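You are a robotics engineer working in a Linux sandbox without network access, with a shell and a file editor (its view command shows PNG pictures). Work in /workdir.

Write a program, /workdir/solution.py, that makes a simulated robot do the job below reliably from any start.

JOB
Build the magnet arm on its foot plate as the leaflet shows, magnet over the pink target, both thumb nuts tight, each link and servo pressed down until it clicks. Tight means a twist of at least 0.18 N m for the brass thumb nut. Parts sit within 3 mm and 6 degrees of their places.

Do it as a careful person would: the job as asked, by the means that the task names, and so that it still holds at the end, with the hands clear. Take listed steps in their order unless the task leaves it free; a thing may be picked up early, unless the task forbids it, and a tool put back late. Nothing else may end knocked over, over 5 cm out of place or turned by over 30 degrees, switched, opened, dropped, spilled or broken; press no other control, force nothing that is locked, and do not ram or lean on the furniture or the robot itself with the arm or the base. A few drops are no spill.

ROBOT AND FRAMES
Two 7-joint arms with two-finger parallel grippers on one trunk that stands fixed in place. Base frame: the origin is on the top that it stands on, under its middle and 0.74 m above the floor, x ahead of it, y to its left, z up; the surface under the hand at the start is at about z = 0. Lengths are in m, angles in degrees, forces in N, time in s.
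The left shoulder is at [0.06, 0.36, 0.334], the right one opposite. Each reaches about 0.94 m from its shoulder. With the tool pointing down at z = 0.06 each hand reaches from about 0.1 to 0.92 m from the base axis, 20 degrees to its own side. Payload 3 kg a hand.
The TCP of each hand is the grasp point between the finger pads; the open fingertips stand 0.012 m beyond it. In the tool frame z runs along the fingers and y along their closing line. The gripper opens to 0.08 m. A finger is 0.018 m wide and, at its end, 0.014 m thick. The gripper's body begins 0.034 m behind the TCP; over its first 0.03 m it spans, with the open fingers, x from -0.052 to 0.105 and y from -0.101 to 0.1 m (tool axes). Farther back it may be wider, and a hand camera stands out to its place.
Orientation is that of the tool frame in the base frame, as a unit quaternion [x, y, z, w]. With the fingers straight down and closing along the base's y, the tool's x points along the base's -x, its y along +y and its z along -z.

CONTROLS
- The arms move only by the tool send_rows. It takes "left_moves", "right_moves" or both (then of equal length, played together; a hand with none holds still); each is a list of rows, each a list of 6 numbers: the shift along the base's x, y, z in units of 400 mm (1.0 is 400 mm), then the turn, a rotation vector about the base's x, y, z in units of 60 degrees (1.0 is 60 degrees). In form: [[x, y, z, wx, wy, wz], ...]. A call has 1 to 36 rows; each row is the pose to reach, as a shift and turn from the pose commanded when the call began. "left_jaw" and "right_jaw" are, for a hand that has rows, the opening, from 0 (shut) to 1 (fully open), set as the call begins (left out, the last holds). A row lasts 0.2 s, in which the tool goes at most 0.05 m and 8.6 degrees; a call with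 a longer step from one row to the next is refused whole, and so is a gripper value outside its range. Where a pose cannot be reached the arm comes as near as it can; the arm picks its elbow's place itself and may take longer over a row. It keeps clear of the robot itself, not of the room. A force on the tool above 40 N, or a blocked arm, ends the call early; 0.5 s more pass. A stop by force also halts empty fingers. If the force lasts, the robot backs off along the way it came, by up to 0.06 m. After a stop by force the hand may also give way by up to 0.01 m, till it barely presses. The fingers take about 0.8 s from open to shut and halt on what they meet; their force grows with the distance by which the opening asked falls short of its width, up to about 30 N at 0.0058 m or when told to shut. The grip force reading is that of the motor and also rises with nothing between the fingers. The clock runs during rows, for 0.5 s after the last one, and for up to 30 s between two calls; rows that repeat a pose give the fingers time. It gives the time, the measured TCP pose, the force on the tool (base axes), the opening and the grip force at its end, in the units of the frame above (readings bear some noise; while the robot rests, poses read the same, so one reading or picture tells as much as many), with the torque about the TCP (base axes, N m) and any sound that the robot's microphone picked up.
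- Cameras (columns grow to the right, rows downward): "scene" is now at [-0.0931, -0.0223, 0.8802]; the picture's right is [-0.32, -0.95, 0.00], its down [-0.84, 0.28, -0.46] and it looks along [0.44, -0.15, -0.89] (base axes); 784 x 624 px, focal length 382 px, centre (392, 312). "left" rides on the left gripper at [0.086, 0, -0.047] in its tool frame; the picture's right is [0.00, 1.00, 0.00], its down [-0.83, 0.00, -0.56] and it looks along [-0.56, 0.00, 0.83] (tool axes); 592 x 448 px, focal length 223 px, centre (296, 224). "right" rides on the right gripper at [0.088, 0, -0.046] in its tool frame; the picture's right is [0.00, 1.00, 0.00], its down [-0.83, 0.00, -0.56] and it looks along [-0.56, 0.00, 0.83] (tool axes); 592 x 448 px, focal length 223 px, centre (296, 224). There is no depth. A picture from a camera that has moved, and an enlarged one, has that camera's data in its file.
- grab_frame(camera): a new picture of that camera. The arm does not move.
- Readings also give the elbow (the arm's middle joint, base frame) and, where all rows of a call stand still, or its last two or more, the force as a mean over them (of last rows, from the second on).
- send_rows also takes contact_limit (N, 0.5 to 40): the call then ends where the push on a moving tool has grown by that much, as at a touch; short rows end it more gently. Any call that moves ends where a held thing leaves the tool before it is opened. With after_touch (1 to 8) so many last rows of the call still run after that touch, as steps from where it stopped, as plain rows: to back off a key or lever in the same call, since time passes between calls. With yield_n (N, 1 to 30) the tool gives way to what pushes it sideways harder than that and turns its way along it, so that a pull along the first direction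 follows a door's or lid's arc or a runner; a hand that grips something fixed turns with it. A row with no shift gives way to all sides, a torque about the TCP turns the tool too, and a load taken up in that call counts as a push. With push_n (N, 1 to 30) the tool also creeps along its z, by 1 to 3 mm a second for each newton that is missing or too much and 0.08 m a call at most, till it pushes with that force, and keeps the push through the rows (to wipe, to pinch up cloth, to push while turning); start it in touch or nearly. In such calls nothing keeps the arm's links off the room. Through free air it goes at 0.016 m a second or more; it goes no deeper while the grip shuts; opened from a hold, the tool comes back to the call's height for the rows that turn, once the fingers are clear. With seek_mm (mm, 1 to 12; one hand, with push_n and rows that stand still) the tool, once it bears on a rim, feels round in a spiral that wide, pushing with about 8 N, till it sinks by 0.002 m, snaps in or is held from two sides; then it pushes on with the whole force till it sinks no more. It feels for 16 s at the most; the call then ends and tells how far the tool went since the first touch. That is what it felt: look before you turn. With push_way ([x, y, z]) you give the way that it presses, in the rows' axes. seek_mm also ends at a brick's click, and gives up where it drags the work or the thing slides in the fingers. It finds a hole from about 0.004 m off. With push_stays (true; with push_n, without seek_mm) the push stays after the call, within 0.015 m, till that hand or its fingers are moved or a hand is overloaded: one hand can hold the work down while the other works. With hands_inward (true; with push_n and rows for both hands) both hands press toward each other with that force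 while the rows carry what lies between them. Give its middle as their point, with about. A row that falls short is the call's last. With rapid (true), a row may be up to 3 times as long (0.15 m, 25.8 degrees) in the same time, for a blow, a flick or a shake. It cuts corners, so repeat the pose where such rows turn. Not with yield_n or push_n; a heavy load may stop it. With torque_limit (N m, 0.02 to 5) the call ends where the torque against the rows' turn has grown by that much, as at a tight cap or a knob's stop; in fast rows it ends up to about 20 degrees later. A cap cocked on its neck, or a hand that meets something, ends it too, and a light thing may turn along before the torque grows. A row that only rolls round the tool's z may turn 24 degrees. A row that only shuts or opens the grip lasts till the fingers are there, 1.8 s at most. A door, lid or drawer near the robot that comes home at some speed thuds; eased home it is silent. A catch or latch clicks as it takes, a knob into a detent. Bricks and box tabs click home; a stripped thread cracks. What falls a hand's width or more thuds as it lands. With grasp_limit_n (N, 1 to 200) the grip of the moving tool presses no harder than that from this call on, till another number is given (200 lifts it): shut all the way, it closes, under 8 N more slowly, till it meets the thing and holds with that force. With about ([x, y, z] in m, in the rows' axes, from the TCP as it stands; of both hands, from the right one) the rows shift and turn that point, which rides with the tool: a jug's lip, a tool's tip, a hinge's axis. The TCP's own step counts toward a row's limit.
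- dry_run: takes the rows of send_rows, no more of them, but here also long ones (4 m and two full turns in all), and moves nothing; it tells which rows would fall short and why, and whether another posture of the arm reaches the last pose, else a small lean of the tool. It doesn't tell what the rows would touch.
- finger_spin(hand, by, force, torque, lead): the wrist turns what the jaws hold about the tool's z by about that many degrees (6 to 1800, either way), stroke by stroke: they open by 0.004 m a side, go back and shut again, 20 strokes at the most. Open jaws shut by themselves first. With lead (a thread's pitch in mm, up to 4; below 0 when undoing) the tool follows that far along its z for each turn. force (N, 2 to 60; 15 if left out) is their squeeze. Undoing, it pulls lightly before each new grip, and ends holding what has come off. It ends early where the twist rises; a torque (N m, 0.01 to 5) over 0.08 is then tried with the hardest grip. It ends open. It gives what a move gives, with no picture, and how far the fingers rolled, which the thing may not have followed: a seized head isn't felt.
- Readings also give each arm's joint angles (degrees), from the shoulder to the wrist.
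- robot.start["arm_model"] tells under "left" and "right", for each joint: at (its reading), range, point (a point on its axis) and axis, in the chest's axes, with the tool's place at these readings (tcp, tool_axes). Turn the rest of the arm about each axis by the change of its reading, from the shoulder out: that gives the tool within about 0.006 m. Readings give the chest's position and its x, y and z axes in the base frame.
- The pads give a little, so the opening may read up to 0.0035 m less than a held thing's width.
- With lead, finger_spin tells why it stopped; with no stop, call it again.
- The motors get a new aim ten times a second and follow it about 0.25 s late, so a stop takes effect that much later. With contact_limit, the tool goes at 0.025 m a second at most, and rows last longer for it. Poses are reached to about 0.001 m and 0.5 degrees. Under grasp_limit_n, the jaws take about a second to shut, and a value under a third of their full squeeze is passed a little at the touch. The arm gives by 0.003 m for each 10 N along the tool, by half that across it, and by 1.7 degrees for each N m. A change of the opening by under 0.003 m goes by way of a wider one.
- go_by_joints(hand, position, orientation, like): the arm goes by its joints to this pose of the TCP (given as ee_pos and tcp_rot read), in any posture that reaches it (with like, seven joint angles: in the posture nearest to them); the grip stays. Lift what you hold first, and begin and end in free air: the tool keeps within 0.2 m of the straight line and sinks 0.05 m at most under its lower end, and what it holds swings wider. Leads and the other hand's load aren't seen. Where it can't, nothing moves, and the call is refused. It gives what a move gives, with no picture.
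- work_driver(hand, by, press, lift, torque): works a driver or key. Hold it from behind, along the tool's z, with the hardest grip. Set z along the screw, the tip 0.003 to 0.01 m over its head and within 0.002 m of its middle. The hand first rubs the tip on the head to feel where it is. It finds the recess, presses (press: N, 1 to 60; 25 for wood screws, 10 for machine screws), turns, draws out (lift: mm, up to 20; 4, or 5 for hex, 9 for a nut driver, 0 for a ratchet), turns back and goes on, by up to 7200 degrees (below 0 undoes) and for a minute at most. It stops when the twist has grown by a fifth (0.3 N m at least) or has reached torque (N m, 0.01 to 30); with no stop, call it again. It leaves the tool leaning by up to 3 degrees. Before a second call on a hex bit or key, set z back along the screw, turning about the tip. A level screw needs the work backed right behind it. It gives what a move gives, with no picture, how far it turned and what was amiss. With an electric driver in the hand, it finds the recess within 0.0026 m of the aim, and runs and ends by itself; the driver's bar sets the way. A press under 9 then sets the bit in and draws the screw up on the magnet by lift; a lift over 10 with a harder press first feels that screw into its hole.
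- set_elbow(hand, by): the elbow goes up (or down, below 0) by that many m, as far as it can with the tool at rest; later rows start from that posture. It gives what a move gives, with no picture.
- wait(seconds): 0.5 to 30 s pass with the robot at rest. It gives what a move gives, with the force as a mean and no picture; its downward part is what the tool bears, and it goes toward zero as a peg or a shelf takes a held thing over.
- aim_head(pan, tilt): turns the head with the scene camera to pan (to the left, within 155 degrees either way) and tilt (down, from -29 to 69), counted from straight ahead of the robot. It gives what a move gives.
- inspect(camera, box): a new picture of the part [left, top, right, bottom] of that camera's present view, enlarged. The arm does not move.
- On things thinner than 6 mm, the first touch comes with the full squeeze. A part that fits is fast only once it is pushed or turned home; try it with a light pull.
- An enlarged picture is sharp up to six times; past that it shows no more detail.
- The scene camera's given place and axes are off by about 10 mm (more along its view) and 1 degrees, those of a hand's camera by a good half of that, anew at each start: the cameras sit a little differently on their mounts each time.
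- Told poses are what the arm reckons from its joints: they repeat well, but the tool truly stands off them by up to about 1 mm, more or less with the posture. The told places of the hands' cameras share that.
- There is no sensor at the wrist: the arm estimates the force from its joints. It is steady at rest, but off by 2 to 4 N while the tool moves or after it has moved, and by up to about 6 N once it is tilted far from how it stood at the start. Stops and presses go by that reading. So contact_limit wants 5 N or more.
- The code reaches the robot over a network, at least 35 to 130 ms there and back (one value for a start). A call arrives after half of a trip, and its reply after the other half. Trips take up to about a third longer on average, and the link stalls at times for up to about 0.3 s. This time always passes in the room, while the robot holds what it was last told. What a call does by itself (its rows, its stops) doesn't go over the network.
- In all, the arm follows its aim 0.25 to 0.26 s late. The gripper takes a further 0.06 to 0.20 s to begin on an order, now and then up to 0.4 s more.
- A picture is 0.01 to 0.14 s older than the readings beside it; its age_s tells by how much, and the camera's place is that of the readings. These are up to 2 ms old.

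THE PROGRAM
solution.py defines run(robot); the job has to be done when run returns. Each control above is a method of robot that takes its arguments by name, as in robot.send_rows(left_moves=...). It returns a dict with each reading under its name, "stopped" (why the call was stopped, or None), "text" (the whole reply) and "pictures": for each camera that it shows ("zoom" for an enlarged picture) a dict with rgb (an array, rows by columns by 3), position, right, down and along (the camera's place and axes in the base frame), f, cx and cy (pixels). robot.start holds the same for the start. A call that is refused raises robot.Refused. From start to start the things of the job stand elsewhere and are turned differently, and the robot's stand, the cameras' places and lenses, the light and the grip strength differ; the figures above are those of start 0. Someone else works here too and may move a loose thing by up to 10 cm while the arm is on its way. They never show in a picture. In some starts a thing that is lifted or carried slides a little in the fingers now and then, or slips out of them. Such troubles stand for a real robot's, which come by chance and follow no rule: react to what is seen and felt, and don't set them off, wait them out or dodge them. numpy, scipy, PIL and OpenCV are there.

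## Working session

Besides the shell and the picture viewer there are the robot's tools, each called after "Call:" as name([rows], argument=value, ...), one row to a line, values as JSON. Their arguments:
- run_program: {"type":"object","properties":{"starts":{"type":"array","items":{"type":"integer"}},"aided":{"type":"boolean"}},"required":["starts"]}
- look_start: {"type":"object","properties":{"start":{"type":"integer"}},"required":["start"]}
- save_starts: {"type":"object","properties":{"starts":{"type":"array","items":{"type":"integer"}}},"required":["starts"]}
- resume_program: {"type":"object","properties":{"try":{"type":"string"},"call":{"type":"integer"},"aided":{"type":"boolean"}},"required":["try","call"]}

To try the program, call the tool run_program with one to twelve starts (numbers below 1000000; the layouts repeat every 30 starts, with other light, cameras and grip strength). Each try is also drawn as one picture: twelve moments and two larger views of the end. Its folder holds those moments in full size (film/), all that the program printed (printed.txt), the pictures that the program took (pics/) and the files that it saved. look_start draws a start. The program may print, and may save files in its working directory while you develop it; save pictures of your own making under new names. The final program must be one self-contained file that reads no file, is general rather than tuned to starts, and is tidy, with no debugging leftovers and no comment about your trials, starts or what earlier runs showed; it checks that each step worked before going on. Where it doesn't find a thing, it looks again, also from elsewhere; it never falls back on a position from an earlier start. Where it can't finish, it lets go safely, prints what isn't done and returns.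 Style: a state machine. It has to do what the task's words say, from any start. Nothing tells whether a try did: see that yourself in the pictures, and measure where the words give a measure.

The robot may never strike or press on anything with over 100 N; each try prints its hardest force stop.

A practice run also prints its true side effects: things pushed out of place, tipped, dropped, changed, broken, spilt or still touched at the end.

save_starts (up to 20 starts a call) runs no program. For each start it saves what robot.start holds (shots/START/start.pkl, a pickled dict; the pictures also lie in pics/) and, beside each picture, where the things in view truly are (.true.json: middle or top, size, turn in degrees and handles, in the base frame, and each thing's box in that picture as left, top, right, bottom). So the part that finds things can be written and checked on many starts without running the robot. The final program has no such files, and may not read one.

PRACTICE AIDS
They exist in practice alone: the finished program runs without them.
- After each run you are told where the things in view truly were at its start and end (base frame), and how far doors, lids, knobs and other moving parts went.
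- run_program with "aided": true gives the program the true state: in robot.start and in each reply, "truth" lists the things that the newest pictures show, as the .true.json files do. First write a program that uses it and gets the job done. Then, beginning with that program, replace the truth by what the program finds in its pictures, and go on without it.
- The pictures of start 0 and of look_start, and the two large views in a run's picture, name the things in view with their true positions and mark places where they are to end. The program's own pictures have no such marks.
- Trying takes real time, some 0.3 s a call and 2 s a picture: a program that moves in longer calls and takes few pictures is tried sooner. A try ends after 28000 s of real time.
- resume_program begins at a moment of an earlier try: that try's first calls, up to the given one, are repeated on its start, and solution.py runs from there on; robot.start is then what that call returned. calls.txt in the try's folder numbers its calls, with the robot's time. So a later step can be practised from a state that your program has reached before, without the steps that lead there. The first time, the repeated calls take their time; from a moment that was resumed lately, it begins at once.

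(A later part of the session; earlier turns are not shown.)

```bash
cd /workdir; cat src/l_job.py
```

```text
# ---------------------------------------------------------------- the job

PITCH = 0.8 * MM
TIGHT = 0.2
DIPS = MM * np.array([(0, 0, 0), (0, -1, 0), (0, 1, 0), (1, 0, 0), (-1, 0, 0), *product((-1.4, 1.4), (-1.4, 1.4), [0])])


class State(Enum):
    SURVEY = auto()
    CALIBRATE = auto()
    SEARCH = auto()
    CHOOSE = auto()
    APPROACH = auto()
    GRASP = auto()
    TUG = auto()
    ALIGN = auto()
    SET_DOWN = auto()
    INSERT = auto()
    PRESS = auto()
    TIGHTEN = auto()
    RELEASE = auto()
    RECOVER = auto()
    INSPECT = auto()
    GIVE_UP = auto()
    DONE = auto()


class Job:
    """The state machine. Each state is the method of that name and returns the next state."""

    PATIENCE = 20

    def __init__(self, robot):
        self.rig, self.scene = Rig(robot), Scene()
        self.finder, self.planner = Finder(self.rig, self.scene), Planner(self.rig, self.scene)
        self.uncalibrated, self.head_sighting, self.mapped = list(self.rig.arms), None, False
        self.plan, self.focus, self.plate_headings = None, np.zeros(3), {}
        self.effort, self.trouble, self.troubled_state = Counter(), None, None
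        self.clicks_before, self.tries = 0, 0

    @property
    def due(self):
        """The number of the step that is to be done next."""
        return len(self.scene.built)

    def run(self, state=State.SURVEY):
        while state is not State.DONE:
            if state in (State.RECOVER, State.CHOOSE) and self.effort[self.due] > self.PATIENCE:
                state = State.GIVE_UP
            DEV[0].state(self, state)  #D
            try:
                state = getattr(self, state.name.lower())()
            except Exception as trouble:
                DEV[0].log("TROUBLE", trouble)  #D
                DEV[0].error(trouble)  #D
                self.trouble, self.troubled_state = trouble, state
                self.effort[self.due] += 1
                state = State.DONE if state is State.GIVE_UP else State.RECOVER

    def free_space(self, arm, without=()):
        """Parks the other arm and gives the space that this one may move in."""
        self.scene.space(self.rig.other(arm)).park()
        return self.scene.space(arm, without)

    def park_both(self):
        for arm in self.rig.arms:
            self.scene.space(arm).park()

    # ---- getting to know the table

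    def survey(self):
        """Takes the arms out of the head's view and finds the leaflets, the wall and the foot plate."""
        head = self.rig.head
        for arm in self.rig.arms:
            if not arm.parked:
                arm.glide(raised(arm.pose, 0.08))
        self.park_both()
        head.aim((0, -15, 15)[self.effort[0] % 3], 62)
        self.finder.landmarks(head.lens)
        for strip in self.finder.strips(-0.1):
            found = self.finder.identify(head, self.finder.ground(head, strip), PLATE, PLATE)
            if found:
                view, fit = found
                self.head_sighting = Sighting(view.told, inverse(view.pose) @ fit.pose, fit.weight)
                place = view.eye + (fit.pose[:3, 3] - view.eye) * view.eye[2] / (view.eye[2] - fit.pose[2, 3])
                self.scene.built = [Thing(PLATE, level(frame(place, fit.pose[:3, :3])))]
                return State.CALIBRATE
        raise Trouble("the foot plate is not to be seen")

    def calibrate(self):
        """Finds how a hand's camera sits on its mount, from pictures of the plate while the wrist turns."""
        arm, plate = self.uncalibrated[0], self.scene.built[0]
        space, sightings, guess = self.free_space(arm), [], plate.pose
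        along = 0.05 + SIDES[arm.name] * (0.02 + 0.02 * (self.effort[1] % 3))
        for farther, wrist in ((0.09, -45), (0, -45), (0, 75), (0, -165)):
            spot = carry(guess, (along + SIDES[arm.name] * farther, 0, 0.16))
            joints = space.nearest_posture(tool_down(spot, 180), PARKED)
            if joints is None:
                continue
            joints[6] = wrist
            space.travel(arm.kinematics.pose(joints), joints)
            view = arm.look(plate.corners, 0.02)
            for shifts in [(0, 0)], product((-0.015, 0, 0.015), (-0.012, 0.012)):
                fit = best_fit(view, PLATE, [plate.pose @ frame((x, y, 0)) for x, y in shifts], 0.012,
                               lambda pose: stiffness(pose, (15, 15, 15), (2, 2, 3)), arm.blinkers())
                if fit.score > 0.62:
                    break
            DEV[0].found(arm, view, PLATE, fit)  #D
            if fit.score > 0.55:
                sightings.append(Sighting(view.told, inverse(view.pose) @ fit.pose, fit.weight))
                first = len(self.uncalibrated) == len(self.rig.arms)
                arm.correction, plate.pose = reconcile(sightings, guess, 0.015 if first else 0.004)
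        if len(sightings) < 3:
            raise Trouble(f"the {arm.name} camera does not show the foot plate well")
        self.uncalibrated.remove(arm)
        self.plate_headings[arm] = heading(plate.pose)
        if self.uncalibrated:
            return State.CALIBRATE
        head = self.rig.head
        head.correction = reconcile([self.head_sighting], plate.pose, 0.0005)[0]
        self.park_both()
        self.finder.landmarks(head.look())
        self.focus = plate.middle
        return State.SEARCH

    def look_out(self, spot, facing, height=0.38):
        """Brings a hand's camera over the table to look at a spot, and returns that arm or None."""
        options = []
        for space in self.planner.spaces(()):
            for yaw in facing + np.arange(-150, 181, 30):
                pose = tool_down(spot + height * UP, yaw) @ frame((0.37 * height, 0, 0))
                joints, cost = space.postures(pose)
                if len(joints) and space.hand_room(pose, 0.08) > 0.03:
                    options.append((cost.min() + abs(yaw - facing) / 12, space, pose, joints[cost.argmin()]))
        if not options:
            return None
        _, space, pose, joints = min(options, key=lambda option: option[0])
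        self.free_space(space.arm).travel(pose, joints)
        space.arm.jaws(0.08)
        return space.arm

    def views(self):
        """Cameras with their pictures of the table: of a hand that is out, of the head, then from more and more places.
        A thing for which there was no plan is first looked at from near by."""
        if self.troubled_state is State.CHOOSE:
            self.look_out(self.focus * (1, 1, 0), 90 * self.effort[self.due], 0.26)
        for arm in self.rig.arms:
            if not arm.parked:
                yield arm, arm.look()
        self.park_both()
        for strip in self.finder.strips(self.focus[1]):
            yield self.rig.head, strip
        spots = [np.array([x, y, 0]) for x in (0.14, 0.36) for y in np.arange(self.scene.walls.side + 0.14, 0.5, 0.22)]
        spots.sort(key=lambda spot: math.dist(spot, self.focus))
        rounds = [(self.focus * (0, 1, 0) + (0.3, 0.13 * side, 0), 25 * side) for side in SIDES.values()]
        for spot, facing in rounds + [(spot, facing) for facing in (0, 180) for spot in spots]:
            arm = self.look_out(spot, facing)
            if arm:
                yield arm, arm.look()

    def search(self):
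        """Looks for the missing parts: everywhere for the one that is due, a little for the others.
        The first time it also maps what else stands on the table."""
        scene, hand_views, kind = self.scene, 0, STEPS[self.due].kind

        def found():
            return any(thing.kind is kind for thing in scene.loose)

        for camera, view in self.views() if scene.missing() else ():
            with suppress(Trouble):
                self.finder.scan(camera, view)
            hand_views += camera is not self.rig.head
            enough = 2 if not scene.missing() else 4 if self.mapped else 12
            if found() and (hand_views >= enough or (self.mapped and not scene.missing())):
                break
        if not self.mapped:
            self.finder.map_clutter()
            self.mapped = True
        if not found():
            scene.fallen.update(scene.missing())
            scene.loose = [thing for thing in scene.loose if thing.kind in (BLOCK, CORE)]
            self.effort[self.due] += 6
            raise Trouble(f"the {kind.name} is not to be found")
        return State.CHOOSE

    # ---- moving one part

    def choose(self):
        self.plan = None
        if self.due == len(STEPS) or self.rig.loosened:
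            return State.INSPECT
        due = [thing for thing in self.scene.loose if thing.kind is STEPS[self.due].kind]
        if not due:
            return State.SEARCH
        self.effort[self.due] += 1
        self.plan, self.tries = self.planner.next_plan(due), 0
        self.focus = (self.plan.thing if self.plan else due[0]).middle
        if not self.plan:
            self.scene.forget(due[0])
            raise Trouble(f"no hand can bring the {due[0].kind.name} to its seat")
        DEV[0].plan(self.plan)  #D
        return State.APPROACH

    def pick_access(self, space):
        thing, grip = self.plan.thing, self.plan.grip
        access = space.approach(thing, grip)
        if not access:
            raise Trouble(f"there is no room to grasp the {thing.kind.name}")
        return thing.pose @ grip.pose, access

    def locate(self, view, reach, doubt=False):
        """Measures the planned thing's pose anew."""
        thing = self.plan.thing
        fit = self.finder.refit(self.plan.arm, view, thing, reach, doubt)
        DEV[0].found(self.plan.arm, view, thing.kind, fit)  #D
        if fit.score < 0.4:
            self.scene.forget(thing)
            raise Mishap(f"the {thing.kind.name} is not where it was")
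        thing.pose = fit.pose
        thing.laid()

    def approach(self):
        """Brings the open hand over the thing, making sure that it and its neighbours are still there."""
        arm, thing, grip = self.plan.arm, self.plan.thing, self.plan.grip
        self.free_space(arm)
        pose, access = self.pick_access(self.scene.space(arm, [thing]))
        arm.jaws(grip.opening)
        self.scene.space(arm).travel(access.far, access.joints)
        known = len(self.scene.loose)
        self.finder.drop_the_moved(arm, arm.look())
        if len(self.scene.loose) < known:
            raise Mishap("something on the table has been moved")
        self.locate(arm.look(thing.corners, 0.015), 0.006, doubt=True)
        if gap(pose, thing.pose @ grip.pose)[1] > 20:
            return State.CHOOSE
        pose, access = self.pick_access(self.scene.space(arm, [thing]))
        if not (self.scene.space(arm, [thing]).can_glide(pose) and arm.can_reach(pose)):
            raise Trouble(f"the {arm.name} hand cannot get to the {thing.kind.name} this way")
        self.plan.retreat = unit(access.far[:3, 3] - pose[:3, 3])
        arm.glide(frame(0.04 * self.plan.retreat) @ pose, 0.1)
        self.locate(arm.look(thing.corners, 0.008), 0.003)
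        return State.GRASP

    def grasp(self):
        arm, thing, grip = self.plan.arm, self.plan.thing, self.plan.grip
        pose = thing.pose @ grip.pose
        arm.glide(frame(0.032 * self.plan.retreat) @ pose, 0.1)
        arm.shift(arm.way_to(pose), 0.025, contact_limit=9)
        DEV[0].pose("down", arm, pose)  #D
        self.scene.forget(thing)
        if gap(arm.pose, pose)[0] > 3 * MM:
            raise Trouble(f"the fingers met something over the {thing.kind.name}")
        if grip.loose:
            return State.TUG
        arm.jaws(0)
        DEV[0].pose("shut", arm, pose, grip.width)  #D
        if not -2.5 * MM < arm.width - grip.width < 1.5 * MM:
            raise Trouble(f"the fingers did not close well on the {thing.kind.name}")
        arm.load = Load(thing.kind, inverse(grip.pose), grip.width)
        if self.plan.step and self.scene.has_entered(thing):
            self.plan.goal = min(thing.kind.alike(self.plan.goal), key=lambda seat: gap(seat, thing.pose)[1])
            self.clicks_before = self.rig.clicks
            return self.fastening
        self.plan.retreat = None
        arm.shift(lift_of(thing.kind) * UP, 0.06)
        return State.ALIGN

    def tug(self):
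        """Draws a loosely held thing along the table, lets it go and looks for it again."""
        plan, arm = self.plan, self.plan.arm
        lifted, end = raised(arm.pose, TUG_LIFT), plan.goal @ plan.grip.pose
        drawn = frame((end - lifted)[:3, 3] * (1, 1, 0)) @ lifted
        try:
            arm.stay(7, jaw=0, grasp_limit_n=8)
            DEV[0].pose("shut", arm, arm.pose, plan.grip.width)  #D
            for pose in lifted, drawn, raised(end, TUG_LIFT):
                if arm.shift(arm.way_to(pose), 0.025, contact_limit=9):
                    break
            DEV[0].pose("tugged", arm, plan.goal @ plan.grip.pose)  #D
        finally:
            arm.stay(4, jaw=max(arm.width + 0.01, plan.grip.opening), grasp_limit_n=200)
        self.leave(plan)
        return State.SEARCH

    def share_seen(self, tool):
        """How much of the seat the camera would see past the fingers and their load, from a pose of the tool."""
        arm, parent = self.plan.arm, self.scene.built[self.plan.step.on]
        lens = arm.lens_at(tool)
        points = carry(parent.pose, parent.shape.seen_from(carry(inverse(parent.pose), lens.eye), 3)[1])
        points = points[np.linalg.norm(points - self.mouth, axis=1) < 0.05]
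        blockers = arm.blinkers(tool) + [Thing(arm.load.kind, tool @ arm.load.pose)]
        return (lens.shows(lens.pixels(points), 10) & ~hidden_by(blockers, points, lens.eye)).sum() / max(1, len(points))

    def sight_line(self):
        """A tool pose over the goal, and its posture, from which the camera sees the seat well; another at each try."""
        plan, arm, pose = self.plan, self.plan.arm, self.tool_at_goal()
        space, above = self.scene.space(arm, snug=True), raised(pose, plan.hover)
        access = space.access(raised(pose, plan.short), above, arm.width)
        if not access:
            raise Trouble(f"the {arm.name} hand cannot reach the goal with this grip")
        if not plan.step:
            return above, access.joints
        side, options = unit(pose[:3, 1] * (1, 1, 0)), []
        for x, y in product((0, -25, 25, -60, 60), (0, -35, 35, -60, 60)):
            look = frame((x * np.cross(side, UP) + y * side) * MM) @ above
            joints, arrived = arm.kinematics.glide(access.joints, look)
            cost = space.awkwardness(joints)[0] / 100 + (math.hypot(x, y) / 135) ** 2
            if x == y == 0 or (arrived[0] and cost < 1 and space.stroke_room(above, look, arm.width, arm.load) > 8 * MM):
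                options.append((cost - self.share_seen(look), look, joints[0]))
        options.sort(key=lambda option: option[0])
        DEV[0].log("sight", [(round(o[0], 2), np.round((o[1] - above)[:2, 3] * 1000)) for o in options[:3]], len(options))  #D
        return options[(self.tries - 1) % 3 % len(options)][1:]
< truncated lines 313-334 >
...gh, *search in (0.8, [0], [0], 0.004, 4, 4), (0.6, [0, 6, 12, 18], [0, -12, 12, -25, 25], 0.005, 5, 7):
            if fit.score < enough:
                slid = fit_with(*search)
                fit = slid if slid.score > fit.score + 0.05 else fit
        DEV[0].found(arm, view, kind, fit, moved=untwist(inverse(arm.pose) @ fit.pose @ inverse(arm.load.pose)) * 1000)  #D
        if fit.score < 0.35:
            raise Trouble(f"the {kind.name} is not to be made out in the hand")
        arm.load.pose = inverse(arm.pose) @ fit.pose

    def measure_built(self, arm, view, thing, reach=0.003):
        """The fit of a part that should stand in its seat."""
        spin = {NUT: 8, CORE: 8}.get(thing.kind, 1.2)
        prior = partial(stiffness, shift=(2, 2, 1.5), tilt=(0.3, 0.3, spin), spinless=thing.kind is COIL)
        fit = best_fit(view, thing.kind, [thing.pose], reach, prior, self.finder.blockers(arm, thing))
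        DEV[0].found(arm, view, thing.kind, fit, moved=untwist(inverse(thing.pose) @ fit.pose) * 1000)  #D
        return fit

    def measure_seat(self, view):
        """Measures the part that the held one goes onto, and moves the goal with it. On the upright of the arm
        the joints' play is used to keep the arm pointing along the plate."""
        arm, step = self.plan.arm, self.plan.step
        parent = self.scene.built[step.on]
        fit = self.measure_built(arm, view, parent)
        if fit.score < 0.35:
            raise Trouble(f"the {parent.kind.name} is not to be made out")
        pose = level(fit.pose)
        if step.finish is Finish.CLICK and parent.kind is not YELLOW_LINK:
            pose = pose @ turn("z", np.clip((self.plate_headings[arm] - heading(pose) + 90) % 180 - 90, -0.5, 0.5))
        self.plan.goal = min(step.kind.alike(pose @ step.seat), key=lambda seat: gap(seat, self.plan.goal)[1])

    def tool_at_goal(self):
        return self.plan.goal @ inverse(self.plan.arm.load.pose)

    def align(self):
        """Carries the part over its goal and measures both in one picture."""
        arm, step = self.plan.arm, self.plan.step
        self.tries += 1
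        self.scene.space(arm).travel(*self.sight_line())
        points = arm.held.corners
        if step:
            near = self.scene.built[step.on].corners
            points = np.r_[points, near[np.linalg.norm(near - self.mouth, axis=1) < 0.075]]
        view = arm.look(points, 0.01)
        self.measure_load(view)
        if not step:
            return State.SET_DOWN
        self.measure_seat(view)
        return State.INSERT

    def let_go(self, thing):
        """Opens the hand and draws it off a thing: straight up if that is clear, else back along the fingers."""
        arm, opening = self.plan.arm, self.plan.grip.opening
        arm.load = None
        arm.jaws(opening)
        arm.glide(raised(arm.pose, 0.05) if thing.is_open_above(arm.pose, opening) else backed(arm.pose, 0.04), 0.08)

    def lower(self, height):
        """Lowers the held part until it is some way over its goal, ready to stop at a touch."""
        arm = self.plan.arm
        arm.glide(raised(self.tool_at_goal(), max(height, min(self.height(), height + 0.025))), 0.08)
        if arm.shift(arm.way_to(raised(self.tool_at_goal(), height)), 0.025, contact_limit=8):
            raise Trouble(f"the {arm.load.kind.name} met something on its way down")

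    def set_down(self):
        plan, arm = self.plan, self.plan.arm
        self.lower(0.008)
        arm.shift(arm.way_to(raised(self.tool_at_goal(), -2 * MM)), 0.015, contact_limit=6)
        DEV[0].pose("set", arm, self.tool_at_goal())  #D
        if self.height() > 4 * MM:
            raise Trouble(f"the {arm.load.kind.name} met something over the table")
        plan.thing = Thing(arm.load.kind, plan.settled).laid()
        self.let_go(plan.thing)
        self.scene.loose.append(plan.thing)
        self.locate(arm.look(plan.thing.corners, 0.012), 0.005)
        return State.CHOOSE

    def height(self):
        """How far the held part still stands over its goal."""
        return self.plan.arm.held.pose[2, 3] - self.plan.goal[2, 3]

    @property
    def fastening(self):
        return State.TIGHTEN if self.plan.step.finish is Finish.TIGHTEN else State.PRESS

    def is_in(self):
        """Whether the held part has passed the mouth of its seat."""
        step = self.plan.step
        return self.clicked() or self.height() < (step.depth - (4.5 if step.finish is Finish.WEIGHT else 2.5)) * MM

    def dip(self, aside, **feeling):
        """Lowers the held part from just over the mouth of its seat, pushes lightly if it bears on the rim,
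        and tells whether it is in."""
        arm, step = self.plan.arm, self.plan.step
        over = frame(aside) @ raised(self.tool_at_goal(), (step.depth + 3) * MM)
        arm.glide(over, 0.05)
        arm.trim(over, arm.load.pose[:3, 3])
        DEV[0].seat("over", self)  #D
        arm.shift(-0.009 * UP, 0.008, contact_limit=6)
        DEV[0].seat("mouth", self)  #D
        if not self.is_in() and step.finish is not Finish.WEIGHT:
            arm.stay(2 if feeling else 6, push_n=8, push_way=[0, 0, -1], **feeling)
            DEV[0].seat("seek", self)  #D
        return self.is_in()

    def insert(self):
        """Brings the part into the mouth of its seat. The hand may feel round on the rim for the way in, except at
        the end of the overhang: that would be dragged off, so the part is dipped at one place after another."""
        arm, step = self.plan.arm, self.plan.step
        arm.glide(raised(self.tool_at_goal(), self.plan.hover), 0.1)
        self.lower((step.depth + 8) * MM)
        self.measure_load(arm.look(arm.held.corners, 0.008))
        self.clicks_before = self.rig.clicks
        if not (self.dip(DIPS[0], seek_mm=3) if self.due < FIRST_AT_END else any(map(self.dip, DIPS))):
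            raise Trouble(f"the {step.kind.name} does not find its way in")
        return self.fastening

    def clicked(self):
        return self.rig.clicks > self.clicks_before

    def press(self):
        """Presses the part home. Where no click is heard, a light pull tells whether it is fast all the same."""
        arm, step = self.plan.arm, self.plan.step
        if self.height() > MM and not self.clicked():
            beyond = MM - self.plan.short if step.finish is Finish.WEIGHT else 3 * MM
            arm.shift(-(self.height() + beyond) * UP, 0.02, contact_limit=6)
            DEV[0].seat("slide", self)  #D
        if step.finish is Finish.CLICK:
            for share in (0.4, 0.7, 1):
                if not self.clicked():
                    arm.stay(6, push_n=share * step.force, push_way=[0, 0, -1])
                    DEV[0].seat(f"push{share}", self)  #D
            if not self.clicked() and (self.height() > 2 * MM or not arm.shift(6 * MM * UP, 0.005, contact_limit=5)):
                raise Trouble(f"the {step.kind.name} does not click")
        elif step.finish is Finish.PUSH:
            arm.stay(8, push_n=step.force, push_way=[0, 0, -1])
            DEV[0].seat("push", self)  #D
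            if self.height() > 3.5 * MM:
                raise Trouble(f"the {step.kind.name} does not go all the way in")
        elif self.height() > (step.depth - 35) * MM:
            raise Trouble(f"the {step.kind.name} does not slide in")
        return State.RELEASE

    def regrip_nut(self, centre):
        """Takes the nut afresh, with the fingers straight down and the wrist wound back."""
        arm, grip = self.plan.arm, self.plan.grip
        arm.jaws(grip.width + 5 * MM)
        if lean(arm.pose) > 1:
            arm.glide(tool_down(centre, heading(arm.pose)), 0.05)
        arm.roll(-max(10, arm.wrist_room()[1]))
        arm.glide(tool_down(centre, heading(arm.pose)), 0.05)
        arm.jaws(0)
        if abs(arm.width - grip.width) > 2.5 * MM:
            raise Trouble("the fingers have lost the nut")

    def knurl(self):
        """The fit of the nut on its stud, with the true turn of its knurl."""
        arm, nut = self.plan.arm, Thing(NUT, raised(self.plan.goal, MM))
        return self.measure_built(arm, arm.look(nut.corners, 0.008), nut)

    def nut_holds(self):
        """Whether the nut takes the twist that is asked for, and then stands still while the fingers slide on it.
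        The twist alone is read too roughly. A nut that follows the fingers shifts its knurl by half a tooth."""
        arm, tooth = self.plan.arm, 360 / NUT.folds
        if "torque" not in arm.roll(30, 2.5, torque_limit=TIGHT):
            return False
        before = self.knurl()
        arm.roll(1.5 * tooth, 10)
        after = self.knurl()
        turned = (after.spin - before.spin + tooth / 2) % tooth - tooth / 2
        DEV[0].log("   knurl", turned, before.score, after.score)  #D
        return min(before.score, after.score) > 0.5 and abs(turned) < 0.22 * tooth

    def tighten(self):
        """Screws the nut down with strokes of the wrist, as tight as the fingers can turn it."""
        arm, grip = self.plan.arm, self.plan.grip
        centre, seated = (arm.held.pose @ grip.pose)[:3, 3], (self.plan.goal @ grip.pose)[2, 3]
        arm.load, resists = None, False
        if lean(arm.pose) > 2 or math.dist(arm.pose[:2, 3], centre[:2]) > 1.5 * MM:
            self.regrip_nut(centre)
        for _ in range(24):
            if resists and self.nut_holds():
                arm.roll(max(10, arm.wrist_room()[0]), 12, torque_limit=4 * TIGHT)
                DEV[0].pose("tight", arm, arm.pose)  #D
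                return State.RELEASE
            room = arm.wrist_room()[0]
            resists = "torque" in arm.roll(max(10, room), sink=0.7 * MM, torque_limit=TIGHT)
            centre[2] = max(seated, centre[2] - PITCH * (room - arm.wrist_room()[0]) / 360)
            DEV[0].pose("stroke", arm, tool_down(centre, heading(arm.pose)), room - arm.wrist_room()[0], arm.joints)  #D
            self.regrip_nut(centre)
        raise Trouble("the nut does not get tight")

    def release(self):
        """Lets go and looks whether the part sits in its seat."""
        arm, step = self.plan.arm, self.plan.step
        thing = Thing(step.kind, self.plan.goal)
        if step.kind is CORE:
            thing.pose = frame(thing.pose[:3, 3]) @ turn("z", heading(arm.held.pose))
        self.let_go(thing)
        fit = self.measure_built(arm, arm.look(thing.corners, 0.01), thing)
        if fit.score < 0.36 or gap(fit.pose, thing.pose)[0] > 3.5 * MM:
            raise Trouble(f"the {step.kind.name} does not sit in its seat")
        self.scene.built.append(Thing(step.kind, self.scene.seat(self.due)))
        return State.CHOOSE

    # ---- trouble, and the end

    def way_back(self):
        """A plan that sets the held part down: where it was taken from if that was on the table, else in a clearing."""
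        thing = self.plan.thing
        place = thing.pose
        if thing.kind is CORE or thing.corners[:, 2].min() > 0.015:
            clearing = next(iter(self.planner.clearings(thing)), thing.middle)
            place = thing.kind.grounded(frame(clearing - thing.middle) @ place)
        return replace(self.plan, goal=place, settled=place, step=None, short=0.0)

    def back_out(self):
        """Lifts the held part off its goal to try again, or after three tries to set it down and take it anew."""
        plan, arm = self.plan, self.plan.arm
        if math.dist(arm.held.pose[:2, 3], plan.goal[:2, 3]) < 0.02 and self.height() < plan.hover - 0.005:
            held_fast = arm.shift((plan.hover - self.height()) * UP, 0.025, contact_limit=2 + 4 * min(self.tries, 4))
            if held_fast and plan.step and self.height() < plan.step.depth * MM:
                self.tries += 1
                return self.fastening
        if self.rig.loosened or (self.tries >= 3 and plan.thing.kind is not CORE):
            self.planner.dislike(plan)
            self.plan, self.tries = self.way_back(), 0
        return State.ALIGN

    def leave(self, plan, touched=True):
        """Drops a plan: opens its hand and takes it up, away from whatever lies under it."""
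        arm, self.plan = plan.arm, None
        if touched:
            self.scene.fallen.add(plan.thing.kind)
            self.focus = arm.pose[:3, 3] * (1, 1, 0)
        if arm.parked:
            return
        arm.jaws(max(arm.width, plan.grip.opening))
        if plan.retreat is not None and lean(arm.pose) > 20:
            arm.shift(0.04 * plan.retreat, 0.025, contact_limit=10)
        arm.shift(0.03 * UP, 0.025, contact_limit=10)
        for pose in self.scene.space(arm).exits(arm.pose, arm.joints)[:3][-1][0][1:]:
            arm.glide(pose, 0.1)

    def recover(self):
        """Backs out of whatever went wrong and goes on from where things stand."""
        plan = self.plan
        if plan and plan.arm.load:
            return self.back_out()
        if plan:
            self.planner.dislike(plan, 0.25 if isinstance(self.trouble, Mishap) else 1)
            self.leave(plan, self.troubled_state is not State.APPROACH)
        if not self.scene.built:
            return State.SURVEY
        return State.CALIBRATE if self.uncalibrated else State.SEARCH if self.due < len(STEPS) else State.INSPECT

    def inspect(self):
        """Takes the hands away and looks whether the arm still stands as it was built.
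        If a joint was heard to come loose, the parts that are gone from its top are due again."""
        head, built = self.rig.head, self.scene.built
        self.park_both()
        view = head.look(np.concatenate([thing.corners for thing in built]), 0.01)

        def astray(thing):
            return self.measure_built(head, view, thing, 0.005).score < 0.33

        while self.rig.loosened and len(built) >= FIRST_FRAIL and astray(built[-1]):
            self.scene.fallen.add(built.pop().kind)
        self.rig.loosened = False
        if self.due < len(STEPS):
            return State.SEARCH
        names = [thing.kind.name for thing in built if thing.kind in (YELLOW_LINK, BRACKET) and astray(thing)]
        print("Not in place at the end: " + ", ".join(names) if names else "The magnet arm is built.")
        return State.DONE

    def give_up(self):
        """Tells what is not done, sets down what is held and takes the hands away."""
        undone = [step.kind.name for step in STEPS[max(1, self.due):]] or ["taking the hands away"]
        print(f"Stopped because {self.trouble or 'no move helped'}. Not done: {', '.join(undone)}.")
        if self.plan and self.plan.arm.load:
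            with suppress(Trouble):
                self.plan = self.way_back()
                self.align()
                self.set_down()
        if self.plan and self.plan.arm.load:
            with suppress(Trouble):
                self.plan.arm.shift(-self.plan.arm.held.corners[:, 2].min() * UP, 0.025, contact_limit=5)
                self.let_go(self.plan.arm.held)
        self.park_both()
        return State.DONE


def run(robot):
    Job(robot).run()
```

```bash
cd /workdir; sed -n 308,338p src/l_job.py; cat src/i_finding.py
```

```text
            if x == y == 0 or (arrived[0] and cost < 1 and space.stroke_room(above, look, arm.width, arm.load) > 8 * MM):
                options.append((cost - self.share_seen(look), look, joints[0]))
        options.sort(key=lambda option: option[0])
        DEV[0].log("sight", [(round(o[0], 2), np.round((o[1] - above)[:2, 3] * 1000)) for o in options[:3]], len(options))  #D
        return options[(self.tries - 1) % 3 % len(options)][1:]

    @property
    def mouth(self):
        """Where the held part's foot stands when it first meets its seat."""
        return self.plan.goal[:3, 3] + self.plan.step.depth * MM * UP

    def measure_load(self, view):
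        """Measures how the part lies in the fingers, also if it has slid or swung between the pads."""
        arm, kind = self.plan.arm, self.plan.arm.load.kind

        def fit_with(slides, swings, reach, slide, swing):
            spread = np.array([0.4, swing, 0.5])
            if kind.round:
                spread = np.maximum(spread, 6 * np.abs(arm.load.pose[:3, 2]))
            spins = (0, 30) if kind is CORE and len(slides) > 1 else (0,)
            guesses = [raised(arm.pose @ PAD @ turn("y", angle) @ inverse(PAD) @ arm.load.pose, -down * MM) @ turn("z", spin)
                       for down, angle, spin in product(slides, swings, spins)]
            return best_fit(view, kind, guesses, reach, lambda pose: stiffness(
                pose, (slide, 1, slide), spread, arm.pose[:3, :3], kind.folds == 360), arm.blinkers())

        fit = fit_with([0], [0], 0.003, 1.5, 0.4)
        for enough, *search in (0.8, [0], [0], 0.004, 4, 4), (0.6, [0, 6, 12, 18], [0, -12, 12, -25, 25], 0.005, 5, 7):
            if fit.score < enough:
                slid = fit_with(*search)
                fit = slid if slid.score > fit.score + 0.05 else fit
        DEV[0].found(arm, view, kind, fit, moved=untwist(inverse(arm.pose) @ fit.pose @ inverse(arm.load.pose)) * 1000)  #D
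# ---------------------------------------------------------------- finding things on the table

def ramp(values, zero, one):
    return np.clip((values - zero) / (one - zero), 0, 1)


def grown(mask, cells):
    disc = cv2.getStructuringElement(cv2.MORPH_ELLIPSE, (2 * cells + 1,) * 2)
    return cv2.dilate(mask.astype(np.uint8), disc) > 0


class Ground:
    """A picture laid flat on the table: log brightness, redness and yellowness for each cell."""

    CELL = 2 * MM
    X, Y = np.arange(-0.06, 0.8, CELL), np.arange(-0.95, 0.8, CELL)
    PLACES = np.stack(np.broadcast_arrays(X[:, None], Y, 0.0), -1)

    def __init__(self, view, robot_spheres):
        self.view, self.pixels = view, view.pixels(self.PLACES).astype(np.float32)
        self.seen = view.shows(self.pixels) & ~self.behind((), robot_spheres)
        red, green, blue = np.moveaxis(np.log(sample(view.smooth, self.pixels) + 4), -1, 0)
        self.tone = np.stack([green, red - green, green - blue], -1)
        self.free = self.odd = self.likeness = None

    def behind(self, things, spheres=(), paints=None):
        return sample(self.view.covered(things, spheres, paints), self.pixels) > 0

    def flat(self, points):
        """Where the rays through some points meet the table."""
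        eye = self.view.eye
        return eye[:2] + (points[..., :2] - eye[:2]) * eye[2] / np.maximum(eye[2] - points[..., 2:], 0.01)

    def cells(self, points):
        cells = np.round((self.flat(points) - self.PLACES[0, 0, :2]) / self.CELL).astype(int)
        return np.clip(cells[..., 0], 0, len(self.X) - 1), np.clip(cells[..., 1], 0, len(self.Y) - 1)

    def step(self, axis, near, far):
        """How much the tone changes across each cell, between the two bands `near` to `far` metres from it."""
        kernel = np.zeros(2 * round(far / self.CELL) + 1)
        count = round((far - near) / self.CELL)
        kernel[:count], kernel[-count:] = -1 / count, 1 / count
        return np.nan_to_num(correlate1d(np.where(self.seen[..., None], self.tone, np.nan), kernel, axis))

    def leaflets(self):
        """The leaflets, by their lower edges, where wood gives way to paper."""
        change = self.step(0, 0.002, 0.014)
        edge = ramp(-change[..., 2], 0, 0.1) + ramp(change[..., 0], -0.1, 0.2) * ramp(-change[..., 2], 0, 0.04)
        width = round((CARD.shape.high[0] - CARD.shape.low[0]) / self.CELL)
        fronts, found = np.flatnonzero((self.X > 0.4) & (self.X < 0.66)), []
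        across = np.arange(-width // 2, width // 2)
        while True:
            best = (1.1, None)
            for yaw in np.arange(-15, 15.1, 1):
                kernel = np.zeros((width + 1, width + 1), np.float32)
                kernel[width // 2 - np.round(across * math.tan(math.radians(yaw))).astype(int), across + width // 2] = 1
                votes = cv2.filter2D(edge, -1, kernel / width, borderType=cv2.BORDER_CONSTANT)[fronts]
                i, j = np.unravel_index(votes.argmax(), votes.shape)
                if votes[i, j] > best[0]:
                    best = (votes[i, j], Thing(CARD, frame(self.PLACES[fronts[i], j]) @ turn("z", yaw - 90)))
            if best[1] is None:
                return found
            found.append(best[1])
            best[1].score = best[0]  #D
            edge[grown(self.behind(found[-1:]), 10)] = 0

    def right_edge(self, leaflets):
        """Where the table meets the side wall: the wood's yellow ends there."""
        change = np.clip(self.step(1, 0.0, 0.02)[..., 2], -0.12, 0.12) * ~grown(self.behind(leaflets), 14)
        votes = change[(self.X > 0.25) & (self.X < 0.7)].mean(0) * (self.Y < -0.3)
        if votes.max() < 0.025:
            raise Trouble("the table's right edge is not to be seen")
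        self.votes = votes.max()  #D
        return self.Y[votes.argmax()]

    def read_paints(self, wall, known):
        """Compares each cell with the bare wood around it. `free` cells are table not hidden by known things."""
        table = (self.X[:, None] > -0.04) & (self.X[:, None] < 0.72) & (self.Y > wall + 0.005)
        self.free = self.seen & table & ~grown(self.behind(known), 2)
        if self.free.sum() < 500:
            raise Trouble("the picture shows too little of the table")
        wood = np.median(self.tone[self.free & (self.Y < max(0.4, self.Y[self.free.any(0)][0] + 0.2))], 0)
        for limits in ((0.9, 0.07, 0.1), (0.35, 0.04, 0.06), (0.2, 0.03, 0.035)):
            bare = (self.free & (np.abs(self.tone - wood) < limits).all(-1))[::5, ::5, None].astype(np.float32)
            sums = np.dstack([self.tone[::5, ::5] * bare, bare])
            sums = cv2.GaussianBlur(sums, (0, 0), 3.5) + 0.05 * cv2.GaussianBlur(sums, (0, 0), 12) + 1e-4 * sums.mean((0, 1))
            wood = cv2.resize(sums[..., :3] / sums[..., 3:], self.seen.shape[::-1])
        light, red, yellow = np.moveaxis(self.tone - wood, -1, 0)
        pale = ramp(-0.6 * red - yellow, 0.03, 0.11) * ramp(-red, 0.4, 0.25) * ramp(red, 0.15, 0.05)
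        black = ramp(-light, 0.45, 0.8) * ramp(np.abs(red), 0.5, 0.3) * ramp(yellow, 0.5, 0.25)
        glare = ramp(light, 0.05, 0.2) * ramp(-red, 0.05, 0.1) * ramp(yellow, -0.08, 0.0)
        paints = {
            "black": black,
            "grey": pale * ramp(-light, 1.2, 0.8),
            "white": pale,
            "steel": np.maximum(np.maximum(pale, black), ramp(light, 0.15, 0.3)),
            "red": ramp(red, 0.15, 0.45),
            "pink": ramp(red, 0.05, 0.2) * ramp(-yellow, 0.08, 0.2),
            "blue": ramp(-red, 0.2, 0.4) * ramp(-yellow, 0.2, 0.4),
            "yellow": np.maximum(ramp(yellow, 0.12, 0.4) * ramp(np.abs(red), 0.55, 0.35), glare),
        }
        self.odd = np.maximum(np.max(list(paints.values()), 0), ramp(-red, 0.2, 0.4)) > 0.6
        paints["wood"] = (0.55 + 0.25 * ramp(yellow, 0.0, 0.06)) * ~self.odd
        self.likeness = {paint: np.where(self.seen, 2 * value - 1, 0).astype(np.float32)
                         for paint, value in paints.items()}

    def patches(self, kind, stands):
        """The cells of each patch of a kind's paint that could be a thing of that kind, likeliest first.
        A brightly painted thing also shows where it lies on one of the `stands`, if that has another paint."""
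        free = self.free
        if stands and kind.paint in ("red", "yellow", "blue"):
            free = free | (self.seen & self.behind(stands) & ~grown(self.behind(stands, (), (kind.paint, "pink")), 1))
        painted = (self.likeness[kind.paint] > 0) & grown(free, 12)
        count, labels = cv2.connectedComponents(grown(painted, 2).astype(np.uint8))
        area = (kind.shape.paints == kind.paint).sum() / 4
        whole, shown = (np.bincount(labels[cells], minlength=count) for cells in (painted, painted & free))
        misfit = np.abs(np.log(np.maximum(shown, 1) / area))
        wanted, near = (shown > 0.25 * whole) & (shown > 0.08 * area), grown(painted & free, 5)
        return [self.PLACES[(labels == k) & near] for k in np.argsort(misfit) if k and wanted[k]]

    def silhouette(self, shape, pose):
        """The skin points of a shape that the camera sees, about 3 mm apart, and their paints."""
        points = carry(pose, shape.skin)
        order = np.argsort(-points[:, 2])
        front = order[thinned(self.flat(points[order]), 3 * MM)]
        return points[front], shape.paints[front]

    def agreement(self, points, paints):
        """How well the cells behind painted points (... x n x 3) match their paints, from -1 to 1."""
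        rows, columns = self.cells(points)
        total = weights = 0.0
        for paint in set(paints):
            chosen = paints == paint
            weight = math.sqrt(chosen.sum()) * (0.3 if paint == "wood" else 1)
            total = total + weight * self.likeness[paint][rows[..., chosen], columns[..., chosen]].mean(-1)
            weights += weight
        return total / weights

    def spill(self, thing):
        """How much of the free table just around a thing has the thing's own paint."""
        inside = self.behind([thing])
        around = grown(inside, 5) & ~grown(inside, 2) & self.free
        return (self.likeness[thing.kind.paint][around] > 0).sum() / max(around.sum(), 1)

    def guesses(self, kind, rest, patch):
        """For each heading of a resting thing: how well it can be laid over a patch, and the pose for that."""
        patch = patch[thinned(patch, max(2.9 * MM, math.sqrt(len(patch) / 250) * self.CELL))]
        eye, whole = self.view.eye, 360 / kind.folds if rest[2, 2] ** 2 > 0.999 else 360
        own = carry(rest, kind.shape.skin[kind.shape.paints == kind.paint].mean(0))
        start = eye + (patch.mean(0) - eye) * (1 - own[2] / eye[2])
        for yaw in np.arange(0, whole, whole / math.ceil(math.radians(whole) * kind.shape.radius / (8 * MM))):
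            pose = frame(start * (1, 1, 0)) @ turn("z", yaw) @ frame(-own * (1, 1, 0)) @ rest
            points, paints = self.silhouette(kind.shape, pose)
            main = points[paints == kind.paint]
            if len(main) < 3:
                continue
            key = main[np.linalg.norm(self.flat(main) - self.flat(main).mean(0), axis=1).argmin()]
            shifts = (eye + (patch - eye) * (1 - key[2] / eye[2]) - key) * (1, 1, 0)
            some = np.concatenate([np.flatnonzero(paints == paint)[::1 + (paints == paint).sum() // 120]
                                   for paint in set(paints)])
            values = self.agreement(points[some] + shifts[:, None], paints[some])
            best = values > values.max() - 0.03
            middle = np.linalg.norm(shifts[best] - shifts[best].mean(0), axis=1).argmin()
            yield values.max(), frame(shifts[best][middle]) @ pose
```

```bash
cd /workdir; cat src/j_scene.py
```

```text
# ---------------------------------------------------------------- what is where

class Scene:
    """What the robot knows of the table. `built` follows STEPS, so it begins with the plate.
    `fallen` holds the kinds that may no longer stand upright on the table.
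    `caution` scales the margins that are kept around things."""

    def __init__(self):
        self.walls, self.caution = Walls(), 1.0
        self.leaflets, self.built, self.loose, self.fallen = [], [], [], set()
        self.clutter = np.zeros((0, 4))
        self.bare = np.zeros(Ground.PLACES.shape[:2], bool)

    @property
    def things(self):
        return self.leaflets + self.built + self.loose

    def missing(self):
        """The kinds of the parts that are still needed and whose place is not known."""
        kinds = [step.kind for step in STEPS[len(self.built):]]
        for thing in self.loose:
            if thing.kind in kinds:
                kinds.remove(thing.kind)
        return kinds

    def forget(self, thing):
        self.loose = [other for other in self.loose if other is not thing]

    def seat(self, number):
        """Where the part of a step is to stand."""
        step = STEPS[number]
        return (self.built[step.on].pose if step.on < len(self.built) else self.seat(step.on)) @ step.seat

    def step_of(self, thing):
        return next((n for n in range(len(self.built), len(STEPS)) if STEPS[n].kind is thing.kind), len(STEPS))

    def over_seat(self, thing):
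        """How high a part that counts as loose stands over its seat; infinite if it does not stand there."""
        number = self.step_of(thing)
        if number != len(self.built) or not thing.upright:
            return math.inf
        *aside, height = thing.pose[:3, 3] - self.seat(number)[:3, 3]
        return height if math.hypot(*aside) < 3 * MM and height > -4 * MM else math.inf

    def has_entered(self, thing):
        return self.over_seat(thing) < (STEPS[len(self.built)].depth - 2.5) * MM

    def floors(self, eye, spot):
        """The heights of the table and of the built parts that the line from an eye to a spot passes just over."""
        cloud, heights = np.concatenate([carry(thing.pose, thing.shape.cloud) for thing in self.built]), {0.0}
        for height in np.arange(0.01, 0.27, 0.005):
            point = spot + (eye - spot) * height / eye[2]
            top = cloud[np.linalg.norm(cloud[:, :2] - point[:2], axis=1) < 0.008, 2].max(initial=0)
            if 0.004 < height - top < 0.03 and min(abs(top - other) for other in heights) > 0.008:
                heights.add(top)
        return sorted(heights)[:3]

    def obstacles(self, without=(), until=0, snug=False):
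        """Spheres on everything in the way, as it will stand when the step `until` is due. A brush would knock the
        snapped parts loose, so only `snug` strokes, those at a seat, may come close to them."""
        tower = self.built + [Thing(STEPS[n].kind, self.seat(n)) for n in range(len(self.built), until)]
        loose = [thing for thing in self.loose if thing not in without and self.step_of(thing) >= until]
        snug = snug or any(self.over_seat(thing) < math.inf for thing in without)
        groups = ((tower[1:FIRST_FRAIL], 0.0), (tower[FIRST_FRAIL:], 0.0 if snug else 7 * MM),
                  (tower[:1] + loose, 2.5 * MM), (self.leaflets, 10 * MM))
        return np.concatenate([self.clutter] + [spheres(carry(thing.pose, thing.shape.cloud), self.caution * margin)
                                                for things, margin in groups for thing in things])

    def space(self, arm, without=(), until=0, least=-MM, snug=False):
        return Space(arm, self.obstacles(without, until, snug), self.walls, least)


def resting_prior(kind, pose, shift=6):
    """How far a thing that rests on the table may be from a guess of its pose."""
    if kind is PLATE:
        return stiffness(pose, (15, 15, 15), (1, 1, 4))
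    return stiffness(pose, (shift, shift, 1), (0.5, 0.5, 8 if kind.folds < 360 or pose[2, 2] ** 2 < 0.9 else 0.01))


def resting_fit(view, kind, guesses, reach, others, may_lean, most=900):
    """The best fit of a thing that lies flat as in some guess, unless it clearly leans or lies higher.
    That is believed more readily where it touches another thing, and never where it would reach into the table."""
    fits = [best_fit(view, kind, [guess], reach, partial(resting_prior, kind), others, most) for guess in guesses]
    for fit, guess in zip(fits, guesses) if may_lean else ():
        fit.score -= 0.08 * max(0, abs(fit.pose[2, 3] - guess[2, 3]) / MM - 2)
    fit = max(fits, key=merit)
    if not may_lean:
        return fit
    middle = carry(fit.pose, kind.shape.middle)
    guesses = [frame(middle) @ turn(axis, angle) @ frame(-middle) @ fit.pose
               for axis, angle in (("x", 0), ("x", 15), ("x", -15), ("y", 15), ("y", -15))]
    leaning = best_fit(view, kind, guesses, reach, partial(
        stiffness, shift=(6, 6, 5), tilt=(10, 10, 10), spinless=kind.folds == 360), others, most)
    cloud = carry(leaning.pose, kind.shape.cloud)
    propped = any(cKDTree(cloud).query(carry(other.pose, other.shape.cloud))[0].min() < 0.009 for other in others)
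    better = leaning.score > fit.score + (0.06 if propped else 0.15)
    return leaning if better and cloud[:, 2].min() > -3 * MM else fit


@dataclass
class Sighting:
    """A camera's told pose, and the plate's pose as fitted in that camera's frame."""
    told: np.ndarray
    seen: np.ndarray
    weight: np.ndarray


def reconcile(sightings, plate, plate_spread):
    """The correction of a camera's pose, and the plate's pose, that agree best with some sightings."""
    floor = np.diag(np.repeat([0.3 * MM, math.radians(0.08)], 3) ** 2)
    roots = [np.linalg.cholesky(np.linalg.inv(np.linalg.inv(seen.weight + np.eye(6)) + floor)).T for seen in sightings]
    spread = np.r_[np.full(3, 0.01), np.full(3, 0.02), plate_spread * np.array([1, 1, 0.03, 0.4, 0.4, 4])]

    def misfit(x):
        back = inverse(plate @ twist(x[6:]))
        return np.concatenate([root @ untwist(back @ seen.told @ twist(x[:6]) @ seen.seen)
                               for root, seen in zip(roots, sightings)] + [x / spread])

    best = least_squares(misfit, np.zeros(12), x_scale=0.001)
    DEV[0].log("reconcile", best.x * 1000, round(best.cost, 1))  #D
    return twist(best.x[:6]), level(plate @ twist(best.x[6:] * (1, 1, 0, 1, 1, 1)))


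class Finder:
    """Finds things in pictures and enters them in the scene."""

    ORDER = (YELLOW_LINK, RED_LINK, BRACKET, BASE_SERVO, SHOULDER_SERVO, ELBOW_SERVO, TURNTABLE, COIL, NUT, CORE)
    FROM_AFAR = {NUT: PLAIN_NUT}
    COLUMNS = Ground.PLACES[::5, ::5, None] + np.arange(0.01, 0.12, 0.012)[:, None] * UP

    def __init__(self, rig, scene):
        self.rig, self.scene = rig, scene
        self.empty, self.taken = np.zeros((2, *self.COLUMNS.shape[:3]), bool)

    def landmarks(self, view):
        """Finds the leaflets, which stand before the wall ahead, and the side wall in a wide picture."""
        ground = Ground(view, self.rig.body())
        leaflets = self.scene.leaflets = ground.leaflets()
        back = max((leaflet.corners[:, 0].max() for leaflet in leaflets), default=math.inf)
        self.scene.walls = Walls(ground.right_edge(leaflets), back)
        DEV[0].log("landmarks", [(l.pose[:2, 3], heading(l.pose)) for l in leaflets], self.scene.walls.side, back)  #D

    def strips(self, first):
        """Enlarged pictures of the head's camera across the table, beginning near y = first."""
        for y in sorted(np.arange(self.scene.walls.side + 0.15, 0.5, 0.27), key=lambda y: abs(y - first)):
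            yield self.rig.head.look(np.array([(x, y + side, 0) for x in (0.03, 0.53) for side in (-0.2, 0.2)]))

    def known(self, camera):
        """What is known to be in a camera's view. While the core is missing, its block is looked at afresh."""
        unsure = BLOCK if CORE in self.scene.missing() else None
        return [thing for thing in self.scene.things if thing.kind is not unsure] + camera.blinkers()

    def ground(self, camera, view):
        ground = Ground(view, self.rig.body())
        ground.read_paints(self.scene.walls.side, self.known(camera))
        return ground

    def rests(self, kind, ground, patch):
        """The ways in which a thing that shows as a patch may be lying."""
        if kind not in self.scene.fallen:
            return [np.eye(4)]
        return [raised(rest, floor) for floor in self.scene.floors(ground.view.eye, patch.mean(0)) for rest in kind.rests]

    def identify(self, camera, ground, kind, looks):
        """An enlarged picture of a thing of a kind that a ground shows, and its fit there; or None.
        `looks` is the kind as it appears from afar."""
        blockers, options = self.known(camera), []
        least = 0.0 if kind in (PLATE, CORE, CORE_IN_BLOCK) else 0.3
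        for patch in ground.patches(looks, self.scene.built if kind in self.scene.fallen else [])[:6]:
            guesses = [sorted(ground.guesses(looks, rest, patch), key=lambda guess: -guess[0])
                       for rest in self.rests(kind, ground, patch)]
            top = max((found[0][0] for found in guesses if found), default=-1)
            if top > least:
                options.append((top, [pose for found in guesses for value, pose in found[:14] if value > top - 0.25]))
        for top, poses in sorted(options, key=lambda option: -option[0])[:3]:
            view = camera.look(np.concatenate([carry(pose, looks.shape.corners) for pose in poses]), 0.01)
            fit = resting_fit(view, kind, poses, 0.008 if kind is PLATE else 0.006, blockers,
                              kind in self.scene.fallen, 500)
            paint = ground.agreement(*ground.silhouette(looks.shape, fit.pose))
            spill = ground.spill(Thing(looks, fit.pose))
            DEV[0].found(camera, view, looks, fit, top=top, paint=paint, spill=spill, guesses=len(poses))  #D
            if fit.score - spill > 0.47 and fit.count > 70 and (kind is PLATE or paint > max(least, top - 0.3)):
                return view, fit
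        return None

    def at_seat(self, camera, view):
        """The part that is due, if a camera sees it in its seat or standing on it; in a list."""
        scene = self.scene
        step, seat = STEPS[len(scene.built)], scene.seat(len(scene.built))
        guesses = [raised(seat, height * MM) for height in np.linspace(0, step.depth, 2 + int(step.depth / 7))]
        corners = np.concatenate([carry(pose, step.kind.shape.corners) for pose in guesses])
        if camera is self.rig.head or view.shows(view.pixels(corners)).mean() < 0.9:
            return []
        view = camera.look(corners, 0.01)
        fit = best_fit(view, step.kind, guesses, 0.006, partial(
            stiffness, shift=(4, 4, 4), tilt=(3, 3, 5), spinless=step.kind is COIL), scene.things + camera.blinkers())
        DEV[0].found(camera, view, step.kind, fit, seat=1)  #D
        return [Thing(step.kind, fit.pose)] if fit.score > 0.48 and fit.count > 70 else []

    def find(self, camera, ground, kind):
        """What a picture shows of a missing part: that part, with its block if it stands in one; or nothing."""
        scene, fallen = self.scene, kind in self.scene.fallen
        seated = fallen and kind is STEPS[len(scene.built)].kind and self.at_seat(camera, ground.view)
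        if seated:
            return seated
        if kind is CORE:
            found = self.identify(camera, ground, CORE_IN_BLOCK, CORE_IN_BLOCK)
            if found:
                scene.loose = [thing for thing in scene.loose if thing.kind is not BLOCK]
                return [Thing(BLOCK, found[1].pose), Thing(CORE, raised(found[1].pose, 4 * MM))]
        found = (fallen or kind is not CORE) and self.identify(camera, ground, kind, self.FROM_AFAR.get(kind, kind))
        return [Thing(kind, found[1].pose).laid()] if found else []

    def scan(self, camera, view):
        """Looks for the missing parts in one picture, and notes where else it shows the table to be bare or taken."""
        scene = self.scene
        ground = self.ground(camera, view)
        for kind in sorted(scene.missing(), key=self.ORDER.index):
            things = self.find(camera, ground, kind)
            if things:
                scene.loose = scene.loose + things
                ground.free &= ~grown(ground.behind(things), 3)
                apart = np.linalg.norm(scene.clutter[:, :2] - things[0].middle[:2], axis=1)
                scene.clutter = scene.clutter[apart > things[0].shape.radius + 0.01]
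        scene.bare |= ground.free & ~ground.odd
        cells, odd = ground.cells(self.COLUMNS), grown(cv2.erode(ground.odd.astype(np.uint8), np.ones((5, 5))), 5)
        self.empty |= (ground.free & ~odd)[cells]
        self.taken |= (ground.free & odd & ~grown(ground.behind(scene.things), 8))[cells]

    def map_clutter(self):
        """Enters all else that stands on the table, as columns that no picture looks through."""
        points = self.COLUMNS[np.logical_and.accumulate(~self.empty & self.taken[..., :1], axis=2)]
        known = np.r_[self.scene.obstacles(), MAST, self.rig.feet]
        distance, nearest = cKDTree(known[:, :2]).query(points[:, :2])
        self.scene.clutter = spheres(points[distance > known[nearest, 3] + 0.015], 0.008)

    def blockers(self, camera, thing):
        held = [camera.held] if camera.load else []
        return [other for other in self.scene.things if other is not thing] + held + camera.blinkers()

    def refit(self, camera, view, thing, reach, doubt=False):
        """The best fit of a loose thing near its known pose; in doubt also in the poses that look much like it."""
        kind, fallen, turns = thing.kind, thing.kind in self.scene.fallen, [np.eye(4)]
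        if doubt and kind is CORE:
            turns.append(turn("z", 30))
        elif doubt:
            turns = [twin for twin in kind.twins if fallen or tilt(twin) < 1]
        guesses = [kind.grounded(thing.pose @ motion, thing.corners[:, 2].min()) for motion in turns]
        return resting_fit(view, kind, guesses, reach, self.blockers(camera, thing), fallen)

    def drop_the_moved(self, camera, view):
        """Forgets the loose parts that a picture should show plainly and does not."""
        for thing in self.scene.loose:
            points = carry(thing.pose, thing.shape.cloud)
            plain = view.shows(view.pixels(points)) & ~hidden_by(self.blockers(camera, thing), points, view.eye)
            if thing.kind not in (BLOCK, CORE) and plain.mean() > 0.85 and view.scale(thing.middle) > 700:
                fit = self.refit(camera, view, thing, 0.005)
                DEV[0].found(camera, view, thing.kind, fit, neighbour=1)  #D
                if fit.score < 0.33:
                    self.scene.forget(thing)
```

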